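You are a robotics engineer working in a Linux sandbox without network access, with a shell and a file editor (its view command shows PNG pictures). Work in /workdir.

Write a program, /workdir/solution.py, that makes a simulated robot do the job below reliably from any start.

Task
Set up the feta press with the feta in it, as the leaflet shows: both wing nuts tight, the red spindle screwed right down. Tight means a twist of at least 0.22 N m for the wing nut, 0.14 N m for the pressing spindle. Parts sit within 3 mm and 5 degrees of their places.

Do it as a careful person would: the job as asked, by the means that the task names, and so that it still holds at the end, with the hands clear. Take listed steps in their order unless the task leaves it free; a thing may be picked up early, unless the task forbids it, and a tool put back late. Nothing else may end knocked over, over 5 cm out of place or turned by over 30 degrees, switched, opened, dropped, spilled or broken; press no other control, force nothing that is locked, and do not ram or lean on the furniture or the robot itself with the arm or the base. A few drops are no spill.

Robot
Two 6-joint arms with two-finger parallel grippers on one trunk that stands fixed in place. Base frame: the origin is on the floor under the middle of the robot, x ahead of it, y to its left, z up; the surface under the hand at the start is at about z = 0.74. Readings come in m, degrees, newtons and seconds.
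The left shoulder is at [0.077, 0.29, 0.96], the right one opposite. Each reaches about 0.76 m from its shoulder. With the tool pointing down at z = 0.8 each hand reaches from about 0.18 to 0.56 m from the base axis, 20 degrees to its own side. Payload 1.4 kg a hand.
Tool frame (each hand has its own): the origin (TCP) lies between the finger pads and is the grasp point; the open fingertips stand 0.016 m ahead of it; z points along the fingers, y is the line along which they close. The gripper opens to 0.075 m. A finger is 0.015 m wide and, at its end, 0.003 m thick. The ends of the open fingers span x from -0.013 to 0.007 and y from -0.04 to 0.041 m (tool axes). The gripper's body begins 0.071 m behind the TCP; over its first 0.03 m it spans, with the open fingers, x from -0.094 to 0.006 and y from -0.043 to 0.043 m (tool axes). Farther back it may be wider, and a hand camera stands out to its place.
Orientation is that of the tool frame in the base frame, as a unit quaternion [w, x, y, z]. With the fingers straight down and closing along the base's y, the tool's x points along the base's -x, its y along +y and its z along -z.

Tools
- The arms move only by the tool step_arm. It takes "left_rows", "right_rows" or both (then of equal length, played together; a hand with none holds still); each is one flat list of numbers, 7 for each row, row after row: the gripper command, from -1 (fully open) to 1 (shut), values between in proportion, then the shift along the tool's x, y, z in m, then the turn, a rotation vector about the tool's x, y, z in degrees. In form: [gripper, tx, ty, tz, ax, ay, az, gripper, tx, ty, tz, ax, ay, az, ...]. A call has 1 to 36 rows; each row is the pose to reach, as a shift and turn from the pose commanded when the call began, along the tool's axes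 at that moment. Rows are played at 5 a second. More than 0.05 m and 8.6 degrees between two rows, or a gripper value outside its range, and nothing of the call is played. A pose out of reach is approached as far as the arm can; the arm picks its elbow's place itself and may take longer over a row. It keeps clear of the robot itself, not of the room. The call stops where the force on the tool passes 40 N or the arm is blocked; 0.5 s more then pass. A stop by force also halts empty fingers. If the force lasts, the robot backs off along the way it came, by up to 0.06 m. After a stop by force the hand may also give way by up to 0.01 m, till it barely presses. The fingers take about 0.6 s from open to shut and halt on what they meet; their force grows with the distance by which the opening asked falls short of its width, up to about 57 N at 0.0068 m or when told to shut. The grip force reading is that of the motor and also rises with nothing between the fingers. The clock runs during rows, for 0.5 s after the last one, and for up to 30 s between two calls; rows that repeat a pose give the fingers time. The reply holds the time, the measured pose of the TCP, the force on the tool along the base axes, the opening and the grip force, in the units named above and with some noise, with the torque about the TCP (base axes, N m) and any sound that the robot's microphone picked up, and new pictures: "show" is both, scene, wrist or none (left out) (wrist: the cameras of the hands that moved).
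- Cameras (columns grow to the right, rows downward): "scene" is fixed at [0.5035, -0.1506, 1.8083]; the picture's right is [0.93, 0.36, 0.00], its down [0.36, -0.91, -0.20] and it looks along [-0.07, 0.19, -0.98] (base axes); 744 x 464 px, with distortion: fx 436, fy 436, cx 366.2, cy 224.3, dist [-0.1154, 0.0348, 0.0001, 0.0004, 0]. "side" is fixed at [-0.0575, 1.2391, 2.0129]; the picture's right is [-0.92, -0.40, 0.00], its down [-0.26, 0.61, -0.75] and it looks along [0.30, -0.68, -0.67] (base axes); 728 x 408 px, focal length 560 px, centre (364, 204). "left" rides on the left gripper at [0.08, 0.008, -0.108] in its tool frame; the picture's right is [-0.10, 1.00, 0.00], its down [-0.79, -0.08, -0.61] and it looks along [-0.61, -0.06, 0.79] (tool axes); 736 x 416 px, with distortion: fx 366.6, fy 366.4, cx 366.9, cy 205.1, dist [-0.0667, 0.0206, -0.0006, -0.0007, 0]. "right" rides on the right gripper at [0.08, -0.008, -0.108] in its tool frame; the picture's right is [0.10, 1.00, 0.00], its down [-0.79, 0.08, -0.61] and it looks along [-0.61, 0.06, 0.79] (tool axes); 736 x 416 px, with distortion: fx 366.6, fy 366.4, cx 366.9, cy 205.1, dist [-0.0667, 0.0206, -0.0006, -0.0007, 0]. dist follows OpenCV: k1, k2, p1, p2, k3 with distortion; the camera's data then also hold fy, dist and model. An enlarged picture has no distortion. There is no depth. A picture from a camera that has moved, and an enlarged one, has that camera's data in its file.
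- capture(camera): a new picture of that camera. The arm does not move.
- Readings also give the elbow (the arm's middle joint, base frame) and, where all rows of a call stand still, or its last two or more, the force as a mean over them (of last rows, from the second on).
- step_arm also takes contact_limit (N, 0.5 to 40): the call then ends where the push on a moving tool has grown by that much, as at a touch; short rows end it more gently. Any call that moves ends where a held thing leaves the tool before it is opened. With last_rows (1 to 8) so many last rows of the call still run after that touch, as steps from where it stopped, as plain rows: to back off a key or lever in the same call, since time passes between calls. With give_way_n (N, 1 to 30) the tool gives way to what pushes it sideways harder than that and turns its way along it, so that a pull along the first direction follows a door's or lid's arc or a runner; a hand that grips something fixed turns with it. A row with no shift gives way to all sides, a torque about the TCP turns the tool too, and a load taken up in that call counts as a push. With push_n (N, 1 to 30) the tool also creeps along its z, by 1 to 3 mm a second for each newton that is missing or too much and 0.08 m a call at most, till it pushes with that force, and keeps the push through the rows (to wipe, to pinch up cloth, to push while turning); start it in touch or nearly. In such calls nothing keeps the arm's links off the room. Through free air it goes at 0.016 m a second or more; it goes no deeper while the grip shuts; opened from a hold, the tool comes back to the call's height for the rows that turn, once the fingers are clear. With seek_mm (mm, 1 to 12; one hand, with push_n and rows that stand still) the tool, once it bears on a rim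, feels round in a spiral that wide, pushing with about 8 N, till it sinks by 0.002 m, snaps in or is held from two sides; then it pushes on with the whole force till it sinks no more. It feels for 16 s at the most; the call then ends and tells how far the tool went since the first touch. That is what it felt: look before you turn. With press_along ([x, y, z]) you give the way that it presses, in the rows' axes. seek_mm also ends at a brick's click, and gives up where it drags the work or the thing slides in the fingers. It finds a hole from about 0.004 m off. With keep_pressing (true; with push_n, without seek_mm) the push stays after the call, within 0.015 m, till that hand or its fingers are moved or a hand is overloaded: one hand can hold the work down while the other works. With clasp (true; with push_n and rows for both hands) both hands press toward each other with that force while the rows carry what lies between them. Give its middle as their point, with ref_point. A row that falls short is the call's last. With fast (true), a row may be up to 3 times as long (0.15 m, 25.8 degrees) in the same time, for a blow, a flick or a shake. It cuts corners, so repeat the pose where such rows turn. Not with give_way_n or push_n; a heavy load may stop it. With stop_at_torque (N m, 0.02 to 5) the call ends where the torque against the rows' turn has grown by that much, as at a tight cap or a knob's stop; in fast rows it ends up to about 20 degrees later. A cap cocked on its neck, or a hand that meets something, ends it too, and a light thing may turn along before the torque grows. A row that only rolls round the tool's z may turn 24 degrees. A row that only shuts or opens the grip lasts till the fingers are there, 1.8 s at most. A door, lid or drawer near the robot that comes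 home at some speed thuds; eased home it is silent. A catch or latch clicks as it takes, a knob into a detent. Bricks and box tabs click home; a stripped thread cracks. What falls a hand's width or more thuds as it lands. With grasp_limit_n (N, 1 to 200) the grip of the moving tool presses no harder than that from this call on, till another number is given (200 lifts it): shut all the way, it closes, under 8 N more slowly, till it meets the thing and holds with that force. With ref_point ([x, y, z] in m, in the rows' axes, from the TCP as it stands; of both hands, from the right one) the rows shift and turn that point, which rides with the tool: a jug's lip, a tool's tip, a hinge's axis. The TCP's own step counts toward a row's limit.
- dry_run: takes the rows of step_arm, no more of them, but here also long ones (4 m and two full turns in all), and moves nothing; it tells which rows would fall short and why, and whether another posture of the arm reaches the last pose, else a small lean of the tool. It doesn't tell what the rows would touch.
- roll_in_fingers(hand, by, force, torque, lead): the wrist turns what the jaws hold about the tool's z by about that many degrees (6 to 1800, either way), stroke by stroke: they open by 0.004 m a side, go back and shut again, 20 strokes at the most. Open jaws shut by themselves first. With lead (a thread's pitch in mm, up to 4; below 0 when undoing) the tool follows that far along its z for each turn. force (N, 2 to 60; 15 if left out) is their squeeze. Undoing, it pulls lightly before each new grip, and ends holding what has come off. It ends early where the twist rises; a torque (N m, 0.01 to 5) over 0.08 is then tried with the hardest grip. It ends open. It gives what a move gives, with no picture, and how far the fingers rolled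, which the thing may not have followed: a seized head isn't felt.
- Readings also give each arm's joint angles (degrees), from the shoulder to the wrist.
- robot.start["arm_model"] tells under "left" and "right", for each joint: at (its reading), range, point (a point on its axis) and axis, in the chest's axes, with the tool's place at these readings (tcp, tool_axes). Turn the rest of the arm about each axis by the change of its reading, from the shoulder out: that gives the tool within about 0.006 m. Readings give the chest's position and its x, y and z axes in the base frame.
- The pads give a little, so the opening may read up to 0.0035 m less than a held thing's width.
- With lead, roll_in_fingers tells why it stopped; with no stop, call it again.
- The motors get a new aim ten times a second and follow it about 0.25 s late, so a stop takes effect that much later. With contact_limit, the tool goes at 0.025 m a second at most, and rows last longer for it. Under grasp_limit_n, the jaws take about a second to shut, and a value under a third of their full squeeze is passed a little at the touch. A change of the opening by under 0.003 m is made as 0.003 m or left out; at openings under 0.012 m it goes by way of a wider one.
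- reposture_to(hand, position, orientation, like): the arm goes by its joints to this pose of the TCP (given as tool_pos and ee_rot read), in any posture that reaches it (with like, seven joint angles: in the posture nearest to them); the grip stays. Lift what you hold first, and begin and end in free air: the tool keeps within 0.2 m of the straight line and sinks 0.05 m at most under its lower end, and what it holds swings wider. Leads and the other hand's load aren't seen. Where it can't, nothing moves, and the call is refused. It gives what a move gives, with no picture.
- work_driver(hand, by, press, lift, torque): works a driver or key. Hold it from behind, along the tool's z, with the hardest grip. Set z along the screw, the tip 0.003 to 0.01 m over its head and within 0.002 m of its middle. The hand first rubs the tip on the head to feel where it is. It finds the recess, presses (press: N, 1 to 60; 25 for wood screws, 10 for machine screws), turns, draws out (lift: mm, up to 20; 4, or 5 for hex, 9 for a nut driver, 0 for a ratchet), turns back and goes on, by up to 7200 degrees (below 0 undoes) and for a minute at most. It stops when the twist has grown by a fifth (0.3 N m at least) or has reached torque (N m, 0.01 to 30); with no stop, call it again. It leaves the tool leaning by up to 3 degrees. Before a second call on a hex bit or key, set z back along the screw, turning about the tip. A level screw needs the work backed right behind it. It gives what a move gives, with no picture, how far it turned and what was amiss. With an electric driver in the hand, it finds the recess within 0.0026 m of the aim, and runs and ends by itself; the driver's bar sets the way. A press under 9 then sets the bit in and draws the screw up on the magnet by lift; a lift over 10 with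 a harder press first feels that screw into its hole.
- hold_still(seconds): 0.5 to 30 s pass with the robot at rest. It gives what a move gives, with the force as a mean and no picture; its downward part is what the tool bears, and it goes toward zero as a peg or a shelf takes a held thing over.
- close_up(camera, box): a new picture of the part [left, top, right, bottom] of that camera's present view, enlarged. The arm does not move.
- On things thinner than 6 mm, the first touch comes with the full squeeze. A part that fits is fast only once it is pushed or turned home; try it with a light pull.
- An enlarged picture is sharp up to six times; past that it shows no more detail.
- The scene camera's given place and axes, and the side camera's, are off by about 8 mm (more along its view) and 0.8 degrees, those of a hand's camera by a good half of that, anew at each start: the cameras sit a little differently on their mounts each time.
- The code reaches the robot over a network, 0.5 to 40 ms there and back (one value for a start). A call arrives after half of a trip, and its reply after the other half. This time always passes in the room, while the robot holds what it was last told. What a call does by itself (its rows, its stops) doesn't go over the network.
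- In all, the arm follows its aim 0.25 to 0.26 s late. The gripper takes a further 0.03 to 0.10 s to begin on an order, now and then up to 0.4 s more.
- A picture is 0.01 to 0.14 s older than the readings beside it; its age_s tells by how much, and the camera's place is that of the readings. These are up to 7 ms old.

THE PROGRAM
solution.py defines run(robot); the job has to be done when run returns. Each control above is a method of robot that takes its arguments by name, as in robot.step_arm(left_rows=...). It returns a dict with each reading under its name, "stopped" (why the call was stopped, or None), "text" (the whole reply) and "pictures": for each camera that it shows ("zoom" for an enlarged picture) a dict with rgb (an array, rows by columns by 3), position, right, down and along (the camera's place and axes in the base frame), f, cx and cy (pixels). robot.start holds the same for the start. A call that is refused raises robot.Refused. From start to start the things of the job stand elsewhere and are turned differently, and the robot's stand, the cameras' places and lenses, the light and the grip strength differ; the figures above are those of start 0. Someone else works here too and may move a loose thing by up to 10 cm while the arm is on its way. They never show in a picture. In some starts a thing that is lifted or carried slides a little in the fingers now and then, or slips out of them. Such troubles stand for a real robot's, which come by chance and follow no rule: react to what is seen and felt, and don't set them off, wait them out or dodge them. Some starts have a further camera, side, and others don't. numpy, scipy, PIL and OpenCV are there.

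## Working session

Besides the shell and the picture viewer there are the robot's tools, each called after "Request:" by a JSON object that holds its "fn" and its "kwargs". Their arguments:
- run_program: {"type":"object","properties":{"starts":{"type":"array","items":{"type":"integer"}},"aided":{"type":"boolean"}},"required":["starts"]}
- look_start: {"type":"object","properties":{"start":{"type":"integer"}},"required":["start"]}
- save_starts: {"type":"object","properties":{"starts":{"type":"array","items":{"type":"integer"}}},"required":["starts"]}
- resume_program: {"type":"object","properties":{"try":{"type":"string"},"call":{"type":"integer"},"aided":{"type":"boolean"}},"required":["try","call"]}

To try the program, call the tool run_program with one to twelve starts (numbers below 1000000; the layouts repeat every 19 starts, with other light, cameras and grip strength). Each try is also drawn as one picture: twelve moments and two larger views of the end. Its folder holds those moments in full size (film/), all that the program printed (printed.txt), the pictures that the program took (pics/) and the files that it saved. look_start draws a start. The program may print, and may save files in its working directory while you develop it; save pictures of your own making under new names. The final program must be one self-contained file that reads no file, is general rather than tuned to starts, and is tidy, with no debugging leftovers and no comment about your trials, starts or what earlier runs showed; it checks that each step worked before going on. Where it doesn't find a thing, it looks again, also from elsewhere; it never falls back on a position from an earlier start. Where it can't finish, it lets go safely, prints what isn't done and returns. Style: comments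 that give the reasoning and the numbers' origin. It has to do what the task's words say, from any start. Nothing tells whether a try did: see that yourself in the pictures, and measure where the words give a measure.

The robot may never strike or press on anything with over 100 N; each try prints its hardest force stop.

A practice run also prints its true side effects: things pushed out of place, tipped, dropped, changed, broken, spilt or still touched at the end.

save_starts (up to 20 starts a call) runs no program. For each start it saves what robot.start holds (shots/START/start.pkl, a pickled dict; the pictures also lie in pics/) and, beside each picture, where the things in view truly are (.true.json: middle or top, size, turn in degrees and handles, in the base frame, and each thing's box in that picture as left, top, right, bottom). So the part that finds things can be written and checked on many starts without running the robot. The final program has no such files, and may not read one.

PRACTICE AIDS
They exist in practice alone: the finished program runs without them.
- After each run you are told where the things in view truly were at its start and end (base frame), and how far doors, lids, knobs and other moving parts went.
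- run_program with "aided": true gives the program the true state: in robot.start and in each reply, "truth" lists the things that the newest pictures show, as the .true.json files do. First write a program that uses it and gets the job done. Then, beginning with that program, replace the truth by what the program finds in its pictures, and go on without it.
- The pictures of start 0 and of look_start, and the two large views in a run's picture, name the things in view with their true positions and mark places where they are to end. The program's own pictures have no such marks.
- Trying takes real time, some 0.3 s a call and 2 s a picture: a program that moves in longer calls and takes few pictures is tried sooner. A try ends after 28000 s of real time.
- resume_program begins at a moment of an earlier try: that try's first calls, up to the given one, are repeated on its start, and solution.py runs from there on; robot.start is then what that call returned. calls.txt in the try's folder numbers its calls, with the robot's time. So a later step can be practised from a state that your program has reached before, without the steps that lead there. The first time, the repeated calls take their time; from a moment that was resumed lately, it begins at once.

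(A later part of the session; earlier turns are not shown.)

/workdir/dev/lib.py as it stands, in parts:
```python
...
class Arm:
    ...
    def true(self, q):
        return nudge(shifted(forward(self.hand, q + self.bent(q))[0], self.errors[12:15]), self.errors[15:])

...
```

```bash
cd /workdir; cat dev/src/p50_survey.py dev/src/p60_plan.py
```

```text
# --------------------------------------------------------------------------------------
# Finding things anywhere on the table
# --------------------------------------------------------------------------------------
UPRIGHT, ON_SIDE, ON_END, UPSIDE_DOWN = np.eye(3), rot(X, 90), rot(Y, 90), rot(X, 180)
# How a thing may rest, each with the turn about the vertical after which it looks the same (0: any).
RESTS = {"nut": [(ON_SIDE, 360), (UPRIGHT, 180)], "spindle": [(ON_SIDE, 360), (UPRIGHT, 60)],
         "tube": [(UPRIGHT, 0)], "holder": [(UPRIGHT, 0)]}
# The least share of its edges, and of its surface in its colour, for a fit to count as the thing.
CONVINCING = {"tray": (0.55, 0.0), "feta": (0.45, 0.6), "nut": (0.45, 0.45), "white board": (0.3, 0.7), "leaflet": (0.3, 0.4)}


def convincing(kind, fit):
    support, tint = CONVINCING.get(kind, (0.5, 0.55))
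    return fit.support >= support and fit.tint >= tint


def mosaic(shots):
    """Enlarged pictures of one camera, joined into one."""
    tiles = [Picture(shot) for shot in shots]
    f = tiles[0].f[0]
    corners = np.array([(np.array([0 * t.size, t.size]) - t.centre) * f / t.f for t in tiles])
    low = np.floor(corners.min((0, 1)))
    width, height = np.ceil(corners.max((0, 1)) - low).astype(int)
    total, weight = np.zeros((height, width, 3), "f4"), np.zeros((height, width), "f4")
    for t in tiles:
        M = np.c_[np.diag(f / t.f), -t.centre * f / t.f - low]
        fade = np.outer(*[np.minimum(np.arange(n), np.arange(n)[::-1]).clip(0, 40) for n in t.size[::-1]]).astype("f4")
        total += cv2.warpAffine(t.rgb * fade[..., None], M, (width, height))
        weight += cv2.warpAffine(fade, M, (width, height))
    rgb = np.where(weight[..., None] > 0, total / np.maximum(weight, 1e-6)[..., None], 150).astype("u1")
    return Picture(dict(shots[0], rgb=rgb, cx=0.5 - low[0], cy=0.5 - low[1]))


def find_edge(picture, C, before):
    """x of the table's front edge: the nearest line along y, short of x = before, that is darker on its near side."""
    xs, ys = np.arange(0.1, before, MM), np.arange(-0.35, 0.6, 4 * MM)
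    points = np.stack(np.broadcast_arrays(xs[:, None], ys, TABLE), -1)
    grey = cv2.remap(picture.fine, picture.project(apply(inv(C), points)).astype("f4"), None, cv2.INTER_LINEAR).mean(2)
    rise = cv2.dilate(grey[4:] - grey[:-4], np.ones((7, 1)))  # the camera's error may slant the line
    clear = np.clip(rise / 15, 0, 1).mean(1)
    found = np.flatnonzero(clear > max(0.75, clear.max() - 0.1))
    return xs[found[-1]] - 3 * MM if len(found) else None


def scan(world, picture, camera, kind, area, rests=None, skip=None):
    """Fits of the kind, best first, with their middle in the area (x from, x to, y from, y to)."""
    shape, C = SHAPES[kind], camera.T
    middle = np.array([np.mean(area[:2]), np.mean(area[2:]), TABLE])
    far = np.linalg.norm(C[:3, 3] - middle)
    stride = 2 ** int(np.clip(np.round(np.log2(min(shape.radius / 9, 7 * MM) * picture.f[0] / far)), 1, 4))
    step = stride * far / picture.f[0]
    places = np.stack(np.broadcast_arrays(np.arange(*area[:2], step)[:, None], np.arange(*area[2:], step), TABLE), -1).reshape(-1, 3)
    if kind not in ("green board", "white board", "leaflet", "base"):
        places[:, 2] = world.ground(places) + (10 * MM if kind == "bar" else 0)
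    places = places[picture.shows(apply(inv(C), places))]
    if shape.colour not in PALE:  # only where its colour is
        u = np.round(picture.project(apply(inv(C), places + min(shape.middle[2], 0.02) * Z)) / stride).astype(int)
        tint = cv2.dilate(cv2.erode(picture.tint(shape.colour, stride), np.ones((2, 2))), np.ones((int(min(shape.radius, 0.04) / step) * 2 + 1,) * 2))
        places = places[tint[np.clip(u[:, 1], 0, len(tint) - 1), np.clip(u[:, 0], 0, tint.shape[1] - 1)] > 0.5]
    for other in world.things:
        if other is not skip and other.kind not in FLAT + ("holder",) and not kind.endswith("board"):
            at, corners = apply(inv(other.T), places), other.shape.points
            places = places[(np.abs(at - other.shape.middle) > np.ptp(corners, axis=0) / 2 + np.abs(other.T[2, :3]) * 0.03).any(1)]
    tiles = np.floor(places[:, :2] / (0.25 * far))
    trials = []
    for rest, period in rests or RESTS.get(kind, [(UPRIGHT, 180)]):
        laid = shape.points @ rest.T
        foot = np.r_[(laid.max(0) + laid.min(0))[:2] / 2, laid[:, 2].min()]
        turn = 2 * step / np.linalg.norm((laid - foot)[:, :2], axis=1).max() / DEG
        yaws = np.arange(-30, 30, turn) if kind == "leaflet" else np.linspace(0, period, int(period / turn) + 1, endpoint=False)
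        for tile, yaw in itertools.product(np.unique(tiles, axis=0), yaws):
            here = places[(tiles == tile).all(1)]
            T = pose(here.mean(0), rot(Z, yaw)) @ pose(-foot, rest)
            sight = Sight(picture, C, shape, T)
            if len(sight.edge) >= 20:
                nudges = np.c_[here - here.mean(0), 0 * here]
                nudges = nudges[np.argsort(-sight.rate(nudges, stride, 30))[:40]]
                trials += [(score, nudge(T, d)) for score, d in zip(sight.rate(nudges, stride), nudges)]
    trials.sort(key=lambda trial: -trial[0])
    chosen, fits = [], []
    for score, T in trials[:3000]:
        if len(chosen) == 10 or score < 0.6 * trials[0][0]:
            break
        if all(np.linalg.norm(apply(T, shape.middle) - apply(A, shape.middle)) > 3 * step or np.trace(A[:3, :3].T @ T[:3, :3]) < 2.6 for A in chosen):
            chosen.append(T)
    blockers = world.blockers(skip, camera)
    for T in chosen:
        cov = spread((step / MM, step / MM, 1), (1, 1, step / shape.radius / DEG))
        if kind not in ("green board", "white board", "leaflet", "base", "bar"):
            T, astride = world.settle(shape, T)
            cov = cov + spread((2, 2, 2), (4, 4, 1)) * astride
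        fits.append(Fit(picture, C, shape, T, cov, blockers))
    return sorted(fits, key=lambda fit: -fit.score)


# --------------------------------------------------------------------------------------
# Room for the gripper: a map of heights, widened by three margins
# --------------------------------------------------------------------------------------
MARGINS = np.array([1.5, 4.5, 9]) * MM  # for fingertips, fingers and everything farther back
PROBES = np.vstack([FINGERS[1].cloud, FINGERS[-1].cloud, PALM.cloud]).astype("f4")
PROBE_SIDE = np.repeat([1, -1, 0], [len(FINGERS[1].cloud), len(FINGERS[-1].cloud), len(PALM.cloud)]).astype("f4")
PROBE_LEVEL = np.digitize(-PROBES[:, 2], [5 * MM, 35 * MM])
# The robot's own shoulder beam, arm bases and mast.
TRUNK = Shape([(block((-76, 168), (-440, 440), (810, 852)), "black"), (cylinder(50, 850, 1500), "black")] +
              [(cylinder(65, 850, 1000, (60, y)), "black") for y in (-300, 300)], step=200)


class Relief:
    CORNER, CELL, CELLS = np.array([-0.05, -0.7]), 1.5 * MM, (700, 1000)

    def __init__(self, world, without=()):
        self.height = np.full(self.CELLS, TABLE, "f4")
        self.add(TRUNK, np.eye(4))
        for thing in world.things:
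            if thing not in without and not isinstance(thing.parent, Arm):
                self.add(thing.shape, thing.T)
        discs = [cv2.getStructuringElement(cv2.MORPH_ELLIPSE, (2 * round(m / self.CELL) + 1,) * 2) for m in MARGINS]
        self.widened = np.array([cv2.dilate(self.height, disc) + m for disc, m in zip(discs, MARGINS)], "f4")

    def add(self, shape, T):
        for corners, planes in zip(shape.corners, shape.planes):
            corners, normals = apply(T, corners), planes[:, :3] @ T[:3, :3].T
            cells = (corners[:, :2] - self.CORNER) / self.CELL
            low, high = np.clip([cells.min(0), cells.max(0) + 2], 0, self.CELLS).astype(int)
            if (high > low).all():
                inside = np.zeros(high - low, "u1")
                cv2.fillConvexPoly(inside, cv2.convexHull(np.round((cells - low)[:, ::-1] * 16).astype("i4")), 1, shift=4)
                x, y = (self.CORNER[k] + self.CELL * np.arange(low[k], high[k]) for k in (0, 1))
                top = np.full(high - low, corners[:, 2].max())
                for n, d in zip(normals, planes[:, 3] - normals @ T[:3, 3]):
                    if n[2] > 0.3:
                        top = np.minimum(top, -(d + n[0] * x[:, None] + n[1] * y) / n[2])
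                part = self.height[low[0]:high[0], low[1]:high[1]]
                part[:] = np.where(inside, np.maximum(part, top), part)

    def cells(self, points):
        at = np.clip(((points[..., :2] - self.CORNER.astype("f4")) / self.CELL + 0.5).astype("i4"), 0, np.array(self.CELLS, "i4") - 1)
        return at[..., 0] * self.CELLS[1] + at[..., 1]

    def lack(self, points, level):
        """How far the points (last axis but one) would have to rise to be clear; below zero they are."""
        return (self.widened.take(self.cells(points) + level * self.height.size) - points[..., 2]).max(-1)

    def gripper_lack(self, tools, widths):
        tools = tools.astype("f4")
        points = PROBES @ tools[:, :3, :3].transpose(0, 2, 1) + tools[:, None, :3, 3]
        points += (np.reshape(widths, (-1, 1)).astype("f4") / 2 * PROBE_SIDE)[..., None] * tools[:, None, :3, 1]
        return self.lack(points, PROBE_LEVEL)


# --------------------------------------------------------------------------------------
# Grasps
# --------------------------------------------------------------------------------------
def around(step=15):
    return [rot(Z, a) @ X for a in range(0, 180, step)]


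# For each kind: middle of the pinch (mm), closing axis, width (mm), how far the tips go past it (mm), cost.
PINCHES = {
    "base": [((x, 0, 45), axis, 8, 6, 0) for x in (-88, 88) for axis in around()],
    "tray": [((x, y, 12), Y, 2.6, 6, abs(x) / 50) for x in (-22, 0, 22) for y in (-46, 46)] +
            [((x, y, 12), X, 2.6, 6, 0.6 + abs(y) / 50) for x in (-68.6, 68.6) for y in (-24, 0, 24)],
    "drain": [((x, y, z), X, 7.9, 6, abs(y) / 20 + (z > 18) * 0.4) for x in (-60.5, 60.5) for y in (-5, 0, 5) for z in (17, 21)],
    "mould": [((0, 0, 44), Y, 66, 8, 0)] + [((0, y, 46), Y, 3.5, 8, 0.4) for y in (-31.2, 31.2)] +
             [((x, y, 46), X, 3.5, 8, 0.8 + abs(y) / 50) for x in (-53.7, 53.7) for y in (-14, 0, 14)],
    "feta": [((0, 0, 33), Y, 55, 5, 0)],
    "plate": [((0, 0, 23), axis, 25.8, 6, 0) for axis in around()],
    "tube": [((0, 0, 75), axis, 17.8, 7, 0) for axis in around()],
    # Squeezed from edge to edge, up to about its diagonal, the bar can be reached by a leaning tool.
    "bar": [((x, 0, 7), rot(X, a) @ Y, 32 * np.cos(a * DEG) + 13.8 * np.sin(abs(a) * DEG), 7, abs(x) / 40 + abs(a) / 24)
            for x in (-15, 0, 15) for a in (-32, -24, -12, 0, 12, 24, 32)],
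    "nut": [((0, 0, 16.5), X, 41.6, 5, 0.2), ((0, 0, 8), Y, 17, 5, 0)],
    "spindle": [((0, 0, 56), axis, 42.3, 7, 0) for axis in around(60) @ rot(Z, 30)] +
               [((0, 0, 56), axis, 47, 7, 0.4) for axis in around(60)] + [((0, 0, 31), axis, 10.8, 7, 0.3) for axis in around(30)],
}
SQUEEZE = {"feta": 5, "base": 20}  # N; the feta would keep a dent from about 7 N on
WIDE, NARROW = 14 * MM, 7 * MM  # by how much the jaws stand open beyond the pinch
BACK_OFF = 40 * MM


class Grasps:
    """Tool poses in a thing's frame: each pinch from all sides, either way round."""

    def __init__(self, kind):
        rows = []
        for at, axis, width, past, cost in PINCHES[kind]:
            for y, lean in itertools.product((axis, -np.asarray(axis)), np.arange(-105, 106, 7.5 if kind == "nut" else 15)):
                z = rot(y, lean) @ unit(-Z + y * y[2])
                rows.append((pose(np.array(at) * MM + (past - 16) * MM * z, np.c_[np.cross(y, z), y, z]), width * MM, cost))
        self.T, self.width, self.cost = (np.array(column) for column in zip(*rows))
        self.shape, self.known = SHAPES[kind], {}

    def fits(self, k, opening):
        """Whether the gripper, open that much, keeps off the thing itself."""
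        if (k, opening) not in self.known:
            self.known[k, opening] = all(part.depth(apply(inv(T), self.shape.cloud)).max() < -(5 if part is PALM else 1) * MM
                                         for part, T in gripper(self.T[k], opening))
        return self.known[k, opening]


def opened(width, by):
    """Under 12 mm the jaws would go by way of a wider opening."""
    return np.clip(width + by, 12.5 * MM, OPEN)


def moved(tools, up=0.0, back=0.0):
    tools = tools.copy()
    tools[..., :3, 3] -= back * tools[..., :3, 2]
    tools[..., 2, 3] += up
    return tools


def strain(arm, tools, rise):
    """The cost of working at these tool poses, of backing off from them and of rising by rise."""
    room = np.min([leeway(arm.aims(T)) for T in (tools, moved(tools, up=rise), moved(tools, back=BACK_OFF))], 0)
    lean = np.arccos(np.clip(-tools[..., 2, 2], -1, 1)) / DEG
    return np.where(room > 0, np.maximum(1 - room / 12, 0) ** 2 * 1.5 + (lean / 50) ** 2, np.inf)


def take_costs(arm, relief, grasps, T, rise):
    """For each grasp of a thing at T: its cost, and the opening to come with."""
    tools = T @ grasps.T
    costs, openings = strain(arm, tools, rise), opened(grasps.width, WIDE)
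    for by, extra in [(WIDE, 0.7), (NARROW, np.inf)]:
        k = np.flatnonzero(np.isfinite(costs)) if by == WIDE else k
        openings[k] = opened(grasps.width[k], by)
        k = k[np.max([relief.gripper_lack(moved(tools[k], back=b), openings[k]) for b in (0, BACK_OFF / 2, BACK_OFF)], 0) > 0]
        costs[k] += extra
    return costs, openings


def put_costs(arm, relief, grasps, T, rise, most, among):
    """For each grasp of a thing that is to rest at T: its cost, and how far above T the fingers let go."""
    tools = T @ grasps.T
    costs, drops = np.where(among, strain(arm, tools, rise), np.inf), np.zeros(len(tools))
    k = np.flatnonzero(np.isfinite(costs))
    openings = opened(grasps.width[k], NARROW)
    drops[k] = np.max([relief.gripper_lack(moved(tools[k], back=b), openings) for b in (0, BACK_OFF / 2, BACK_OFF)], 0).clip(0)
    return np.where(drops <= most, costs + drops / 0.02, np.inf), drops
```

View /workdir/start0/pics/000_scene.png

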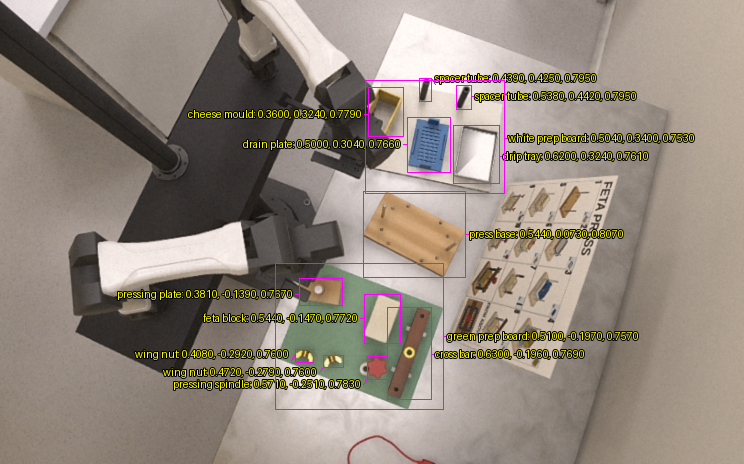

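```bash
cd /workdir; cat dev/x0.py; cat dev/t_scan.py; cat dev/tru.py; ls shots/8 shots/8/pics; python3 -c "
import json;d=json.load(open('shots/8/pics/000_scene.true.json'));print(json.dumps(d)[:2500])"
```

```text
import os, sys, time, pickle
import numpy as np
from scipy.spatial.transform import Rotation as Ro
def pose(r,h):
    T=np.eye(4); q=r[h+'_ee_rot']; T[:3,:3]=Ro.from_quat([q[1],q[2],q[3],q[0]]).as_matrix(); T[:3,3]=r[h+'_tool_pos']; return T
def mk(p,R):
    T=np.eye(4);T[:3,:3]=R;T[:3,3]=p;return T
DOWN=np.diag([-1.,1,-1])
def rot(ax,d): return Ro.from_euler(ax,d,degrees=True).as_matrix()
def ik(h,T):
    x,z,p=T[:3,0],T[:3,2],T[:3,3]
    W=p-0.1665*z-0.0443*x-np.array([0.06,0.3 if h=='left' else -0.3,0.96])
    az=np.arctan2(W[1],W[0]); r=np.array([np.cos(az),np.sin(az),0]); l=np.array([-r[1],r[0],0])
    b=np.arcsin(z@l); ph=np.arctan2(z@r,z[2])%(2*np.pi)
    xr=np.cos(ph)*r-np.sin(ph)*np.array([0,0,1]); roll=np.arctan2(np.cross(xr,x)@z,xr@x)
    u=np.hypot(W[0],W[1])-0.02-0.0738*np.sin(ph); v=W[2]-0.0738*np.cos(ph); d=np.hypot(u,v)
    if d>0.51: return None
    a=np.arccos((0.264**2+d*d-0.2522**2)/(2*0.264*d)); e=np.arccos((d*d-0.264**2-0.2522**2)/(2*0.264*0.2522))
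    q2=np.arctan2(u,v)-a; q3=e+np.radians(13.76); q=np.degrees([az,q2,q3,ph-q2-q3,b,roll])
    if abs(q[3])>86 or abs(q[4])>86 or abs(q[5])>115 or q[2]>172 or q[1]<-86: return None
    return q
class Rig:
    def __init__(s,robot):
        s.robot=robot; s.cmd={h:pose(robot.start,h) for h in('left','right')}; s.grip={'left':-1,'right':-1}; s.log=[]
    def go(s,h,T,g=None,quiet=True,step=0.04,**kw):
        if g is not None: s.grip[h]=g
        D=np.linalg.inv(s.cmd[h])@T; rv=Ro.from_matrix(D[:3,:3]).as_rotvec(degrees=True)
        n=int(max(2,np.ceil(np.linalg.norm(D[:3,3])/step),np.ceil(np.linalg.norm(rv)/8)))
        rows=[]
        for i in list(range(1,n+1))+[n,n]: rows+=[s.grip[h],*(D[:3,3]*i/n),*(rv*i/n)]
        r=s.robot.step_arm(**{h+'_rows':[float(x) for x in rows]},**kw); s.cmd[h]=T
        M=pose(r,h); s.last=r
        if not quiet or r['stopped']: print(h,'at',np.round(M[:3,3]*1000,1),'err',np.round((M[:3,3]-T[:3,3])*1000,1),np.round(Ro.from_matrix(M[:3,:3]@T[:3,:3].T).as_rotvec(degrees=True),1),r['stopped'],r.get(h+'_mean force',r[h+'_wrist_force']),r[h+'_torque'],r[h+'_gripper_width'],r[h+'_gripper_force'])
        return r
def pix(p,P):
    c=np.array(P)-p['position']; x=(c@p['right'])/(c@p['along']); y=(c@p['down'])/(c@p['along'])
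    k=1+p['dist'][0]*(x*x+y*y)+p['dist'][1]*(x*x+y*y)**2 if 'dist' in p else 1
    return p['cx']+p['f']*x*k,p['cy']+p['f']*y*k
def box(p,P,w):
    u,v=pix(p,P); H,W=p['rgb'].shape[:2]; h=w*H/W
    u=np.clip(u,w/2,W-w/2); v=np.clip(v,h/2,H-h/2)
    return [int(u-w/2),int(v-h/2),int(u+w/2),int(v+h/2)]
from lib import *
import pickle,time,sys
from tru import truth
from ba0 import KIND
np.set_printoptions(suppress=True,linewidth=200,precision=2)
KIND.update({'green prep board':'green board','white prep board':'white board','feta press leaflet':'leaflet'})
def overlay(w,pic,cam,name,scale=1):
    im=pic.rgb[:,:,::-1].copy()
    for t in w.things:
        s=Sight(pic,cam.T,t.shape,t.T,w.blockers(t,cam))
        if len(s.edge):
            for u in s.pixels: cv2.circle(im,(int(u[0]*16),int(u[1]*16)),14,(255,0,255),-1,cv2.LINE_AA,4)
    cv2.imwrite(name,cv2.resize(im,None,fx=scale,fy=scale,interpolation=cv2.INTER_AREA))
if __name__=='__main__':
  cams=pickle.load(open('col0.pkl','rb'))[1]
  for k in map(int,sys.argv[1:]):
    d=pickle.load(open(f'../runs/007_start{k}/survey.pkl','rb')); w=World(d['start'])
    for h,s in(('left',1),('right',-1)): w.arms[h].T=pose([0.1,s*.55,1.0],rot(Z,80*s)@DOWN)
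    t0=time.time(); pic=mosaic(d['zoom']); w.scene.local=cams[k]; tr=truth(k); line=''
    for kind in('green board','white board','base','leaflet','bar','drain','mould','plate','tube','spindle','nut','tray','feta','holder'):
        t=time.time(); area=(0.6,0.95,-0.2,0.45) if kind=='leaflet' else (0.17,0.72,-0.45,0.68)
        F=scan(w,pic,w.scene,kind,area); got=[]
        for f in F:
            if all(np.linalg.norm(apply(f.T,f.sight.shape.middle)-apply(g.T,f.sight.shape.middle))>max(0.02,0.3*f.sight.shape.radius) for g in got): got.append(f)
        n=2 if kind in('nut','tube') else 1; line+=f'\n {kind} {time.time()-t:.1f}s'
        for i,f in enumerate(got[:n+1]):
            c=apply(f.T,f.sight.shape.middle); e=[np.linalg.norm(np.array(o['centre'])[:2]-c[:2]) for o in tr if KIND.get(o['name'])==kind]
            line+=f' [{f.support:.2f} {f.tint:.2f}'+(f' e{min(e)*1000:.0f}' if e else '')+(f' t{angle_between(f.T[:3,2],Z):.0f}]' if i<n else ']')
            if i<n: w.add(kind,f.T,spread(1,1))
    print(k,'edge',find_edge(pic,w.scene.T,0.36),round(time.time()-t0),line.replace('\n',' |'))
    overlay(w,pic,w.scene,f'../pics/h{k}.png',0.7)
import json,glob
def truth(k):
    out=[]
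    for f in sorted(glob.glob(f'/workdir/shots/{k%19}/pics/*.true.json')):
        for o in json.load(open(f))['things']:
            if not any(o['name']==p['name'] and o['centre']==p['centre'] for p in out): out.append(o)
    return out
shots/8:
pics
start.pkl

shots/8/pics:
000_left.json
000_left.png
000_left.true.json
000_right.json
000_right.png
000_right.true.json
000_scene.json
000_scene.png
000_scene.true.json
000_side.json
000_side.png
000_side.true.json
{"time_s": 0.0, "things": [{"name": "press base", "centre": [0.385, 0.229, 0.807], "size": [0.22, 0.125, 0.134], "yaw": -154.0, "tilt": 0, "foot_top_z": [0.74, 0.874], "box": [302, 161, 368, 253]}, {"name": "drip tray", "centre": [0.508, 0.477, 0.761], "size": [0.14, 0.095, 0.018], "yaw": -90.0, "tilt": 0, "foot_top_z": [0.752, 0.77], "box": [184, 169, 246, 221]}, {"name": "drain plate", "centre": [0.386, 0.478, 0.766], "size": [0.131, 0.086, 0.028], "yaw": -90.0, "tilt": 0, "foot_top_z": [0.752, 0.78], "box": [201, 215, 258, 264]}, {"name": "cheese mould", "centre": [0.27, 0.422, 0.779], "size": [0.111, 0.066, 0.055], "yaw": -105.0, "tilt": 0, "foot_top_z": [0.752, 0.807], "box": [236, 258, 275, 289]}, {"name": "feta block", "centre": [0.45, 0.04, 0.772], "size": [0.1, 0.055, 0.04], "yaw": 146.0, "tilt": 0, "foot_top_z": [0.752, 0.792], "box": [365, 133, 395, 178]}, {"name": "pressing plate", "centre": [0.329, 0.044, 0.767], "size": [0.102, 0.057, 0.03], "yaw": 105.0, "tilt": 0, "foot_top_z": [0.752, 0.782], "box": [373, 181, 418, 221]}, {"name": "cross bar", "centre": [0.551, -0.053, 0.769], "size": [0.21, 0.032, 0.014], "yaw": -92.0, "tilt": 0, "foot_top_z": [0.762, 0.776], "box": [360, 92, 439, 129]}, {"name": "spacer tube", "centre": [0.347, 0.608, 0.795], "size": [0.018, 0.018, 0.086], "yaw": -90.0, "tilt":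 0, "foot_top_z": [0.752, 0.838], "box": [170, 265, 191, 274]}, {"name": "spacer tube", "centre": [0.447, 0.608, 0.795], "size": [0.018, 0.018, 0.086], "yaw": -90.0, "tilt": 0, "foot_top_z": [0.752, 0.838], "box": [158, 226, 180, 238]}, {"name": "wing nut", "centre": [0.371, -0.045, 0.76], "size": [0.042, 0.017, 0.023], "yaw": 23.0, "tilt": 90, "foot_top_z": [0.752, 0.769], "box": [416, 165, 430, 179]}, {"name": "wing nut", "centre": [0.334, -0.145, 0.76], "size": [0.042, 0.017, 0.023], "yaw": -159.0, "tilt": 90, "foot_top_z": [0.752, 0.769], "box": [454, 168, 468, 182]}, {"name": "pressing spindle", "centre": [0.482, -0.148, 0.773], "size": [0.048, 0.043, 0.063], "yaw": 96.0, "tilt": 90, "foot_top_z": [0.752, 0.795], "box": [429, 106, 450, 132]}, {"name": "red lead", "centre": [0.556, -0.31, 0.743], "corners": [[0.642, -0.348, 0.747], [0.642, -0.273, 0.747], [0.507, -0.274, 0.742], [0.502, -0.343, 0.742]], "top_z": 0.747, "box": [459, 51, 507, 106]}, {"name": "blue lead", "centre": [0.556, -0.46, 0.743], "corners": [[0.642, -0.498, 0.747], [0.642, -0.423, 0.747], [0.513, -0.412, 0.742], [0.519, -0.51, 0.742]], "top_z": 0.747, "box": [508, 35, 556,
```

```bash
cd /workdir; cat dev/t_fit.py | head -60; cat dev/fin0.py | head -50; python3 - <<'E'
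import pickle
d=pickle.load(open('runs/007_start2/survey.pkl','rb'))
print(d['start'].keys()); print({k:(v if k!='rgb' else v.shape) for k,v in d['hand'][0]['zoom'].items()}); print(d['truth'].keys() if isinstance(d['truth'],dict) else d['truth'][:1])
E
cat runs/007_start2/calls.txt | cut -c1-200 | head -20; ls runs/007_start2
```

```text
from lib import *
import pickle,time,sys
np.set_printoptions(suppress=True,linewidth=200,precision=2)
D,W,CAM=pickle.load(open('ba1.pkl','rb')); rng=np.random.default_rng(1); R={}
kinds=sys.argv[1].split(',') if len(sys.argv)>1 else 'base tray drain mould feta plate tube bar nut spindle'.split()
t0=time.time();nf=0
for run in '04':
    tr,log=pickle.load(open(f'../runs/004_start{run}/log.pkl','rb')); key=None; B=[b for b in W[run] if b[0] in SHAPES and b[0]!='holder']
    for j,l in enumerate(log):
        if l.get('full'): key=(run,j); M=inv(l['tool'])@Picture(l['pic']).told if l['cam'] in HANDS else None
        if key not in CAM or l['cam'] not in HANDS: continue
        p=Picture(l['pic']); C=CAM[key]; G=[(RAIL if s is PALM else s,T,5*MM) for s,T in gripper(C@inv(M),0.075)]
        for b in B:
            if b[0] not in kinds or np.linalg.norm(C[:3,3]-b[1][:3,3])>0.36: continue
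            bl=G+[(SHAPES[c[0]],c[1],0.7*MM) for c in B if c is not b]; sh=SHAPES[b[0]]
            if Sight(p,C,sh,b[1],bl).share<0.5: continue
            for name,cov in(('wide',spread(6,2.5)),('tight',spread(1.2,0.8))):
                if name=='wide' and not l.get('full'): continue
                f=Fit(p,C,sh,nudge(b[1],rng.multivariate_normal(np.zeros(6),cov)),cov,bl); nf+=1
                e=apply(f.T,sh.middle)-apply(b[1],sh.middle); v=unit(b[1][:3,3]-C[:3,3]); g=gap(b[1],f.T)[3:]
                if b[0]=='tube': g[2]=0
                R.setdefault((b[0],name,'full' if l.get('full') else 'zoom'),[]).append([np.linalg.norm(e-v*(e@v))/MM,abs(e@v)/MM,np.linalg.norm(g)/DEG,f.support,f.tint])
print((time.time()-t0)/nf)
for k in sorted(R):
    r=np.array(R[k]); print('%-22s'%' '.join(k),len(r),'lat,depth,ang med',np.median(r[:,:3],0),'max',r[:,:3].max(0),'sup',np.percentile(r[:,3],[0,10,50]),'tint',np.percentile(r[:,4],[0,50]))
from lib import *
import pickle, x0, sys
from scipy.spatial import cKDTree
np.set_printoptions(suppress=True,linewidth=200,precision=2)
# z, xp, yo, xm, yi
F=np.array([[16,6,2.5,-7,0],[12,7,4,-10,0],[4,7,5.5,-16,0],[-8,7,8,-27,0],[-26,7,15,-47,1],[-42,7,22,-68,2],[-52,7,26,-85,2]],float)
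def jaws(F,w):
    sec=[np.array([[xp,yi,z],[xp,yo,z],[xm,yi+2,z],[xm,yi,z]])+[0,w/2,0] for z,xp,yo,xm,yi in F]
    P=[np.vstack(p) for p in zip(sec,sec[1:])]
    return Shape([(p*[1,s,1],'black') for p in P for s in(1,-1)],step=1.5)
def lines(F,w,t):
    # sample points on the outer and the inner edge
    out=[]
    for s in(1,-1):
        O=np.c_[F[:,1],s*(F[:,2]+w/2),F[:,0]]; I=np.c_[F[:,3],s*(F[:,4]+w/2),F[:,0]]
        tip=np.array([[F[0,1],s*(w/2),F[0,0]],O[0]])
        for L in([O,I,tip] if w>30 else [O,tip]):
            for a,b in zip(L,L[1:]): out.append(np.c_[a+(b-a)*t[:,None],np.tile(b-a,(len(t),1))])
        if w>30: a,b=tip[0],I[0]; out.append(np.c_[a+(b-a)*t[:,None],np.tile(b-a,(len(t),1))])
    return np.vstack(out)*MM
V={}
for k in range(19):
    s=pickle.load(open(f'../shots/{k}/start.pkl','rb'))
    for h in HANDS:
        p=Picture(s['pictures'][h]); V[k,h]=dict(M=inv(x0.pose(s,h))@p.told,pics=[(p,75)])
for k in (0,2,5,7,12,14,17,18):
    for e in pickle.load(open(f'../runs/007_start{k}/survey.pkl','rb'))['hand']:
        V[k,e['h']]['pics']+=[(Picture(e['pic']),e['w']*1000),(Picture(e['zoom']),e['w']*1000)]
for h in HANDS:
    Ms=[v['M'] for k,v in V.items() if k[1]==h]; M=pose(np.mean([m[:3,3] for m in Ms],0),Rotation.from_matrix([m[:3,:3] for m in Ms]).mean().as_matrix())
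    print(h,M[:3,3]*1000,Rotation.from_matrix(M[:3,:3]).as_rotvec(degrees=True),np.std([gap(M,m) for m in Ms],0)*[1e3,1e3,1e3,57,57,57])
    for k,v in V.items():
        if k[1]==h: v['M0']=M
sd=np.array([4.5*MM]*3+[0.45*DEG]*3)
J75=jaws(F,75)
for k,v in V.items():
    Tc=v['M0'][:3,3]; A=np.eye(6); A[:3,3:]=skew(Tc)
    f=Fit(v['pics'][0][0],v['M0'],J75,np.eye(4),A@np.diag(sd**2)@A.T); v['M']=inv(f.T)@v['M0']
t=np.linspace(0.1,0.9,6); F0=F.copy()
sF=np.tile([2,2,3,5,1.],(len(F),1)); sF[0,0]=0.05; sF[:3,4]=0.02; sF[1:,1]=0.3; sF[0,1]=1
for it,(R,sig) in enumerate([(14,6),(12,4),(8,3),(6,2),(5,1.5),(4,1),(4,.8),(4,.8),(4,.7)]):
    nF=F.size; n=nF+6*len(V); H=np.zeros((n,n)); g=np.zeros(n); st=[];res=[]
    for j,(k,v) in enumerate(V.items()):
        ix=np.r_[np.arange(nF),nF+6*j+np.arange(6)]
        for p,w in v['pics']:
            L=lines(F,w,t); pr=lambda P,M=v['M']:p.project(apply(inv(M),P)); u=pr(L[:,:3]); ok=p.shows(apply(inv(v['M']),L[:,:3]),8)
            a=unit(pr(L[:,:3]+1e-3*L[:,3:])-u); nn=np.c_[-a[:,1],a[:,0]]
            cols=[(pr(lines(F+1e-3*e.reshape(F.shape),w,t)[:,:3])-u)/1e-3 for e in np.eye(nF)]+[(pr(L[:,:3],nudge(v['M'],1e-6*e))-u)/1e-6 for e in np.eye(6)]
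            J=np.einsum('knj,nj->nk',np.array(cols),nn)[ok]
            s=Sight.__new__(Sight); s.picture=p; s.pixels=u[ok]; s.normals=nn[ok]; s.shape=SHAPES['tray']
dict_keys(['stopped', 'text', 'time_s', 'left_tool_pos', 'left_ee_rot', 'left_wrist_force', 'left_torque', 'left_gripper_width', 'left_gripper_force', 'left_joint angles', 'left_elbow', 'right_tool_pos', 'right_ee_rot', 'right_wrist_force', 'right_torque', 'right_gripper_width', 'right_gripper_force', 'right_joint angles', 'right_elbow', 'chest position', 'chest axes', 'truth', 'pictures', 'arm_model'])
{'position': array([0.2249, 0.3341, 1.0862]), 'right': array([ 0.4267,  0.9044, -0.003 ]), 'down': array([ 0.7153, -0.3356,  0.6129]), 'along': array([ 0.5533, -0.2637, -0.7901]), 'f': 778.5, 'cx': 360.6, 'cy': 249.3, 'age_s': 0.109, 'rgb': (416, 736, 3)}
[{'name': 'press base', 'centre': [0.417, 0.095, 0.807], 'size': [0.22, 0.125, 0.134], 'yaw': 14.0, 'tilt': 0, 'foot_top_z': [0.74, 0.874]}]
1 3.4 s step_arm
2 6.7 s step_arm
3 6.7 s capture
4 6.8 s close_up
5 6.8 s close_up
6 6.9 s close_up
7 6.9 s close_up
8 7.0 s close_up
9 7.0 s close_up
10 7.0 s close_up
11 7.1 s close_up
12 7.2 s close_up
13 10.7 s step_arm
14 10.7 s close_up
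15 13.1 s step_arm
16 13.1 s close_up
17 16.1 s step_arm
18 16.1 s close_up
19 20.5 s step_arm
20 24.0 s step_arm
calls.txt
film
film.png
pics
printed.txt
solution.py
survey.pkl
```

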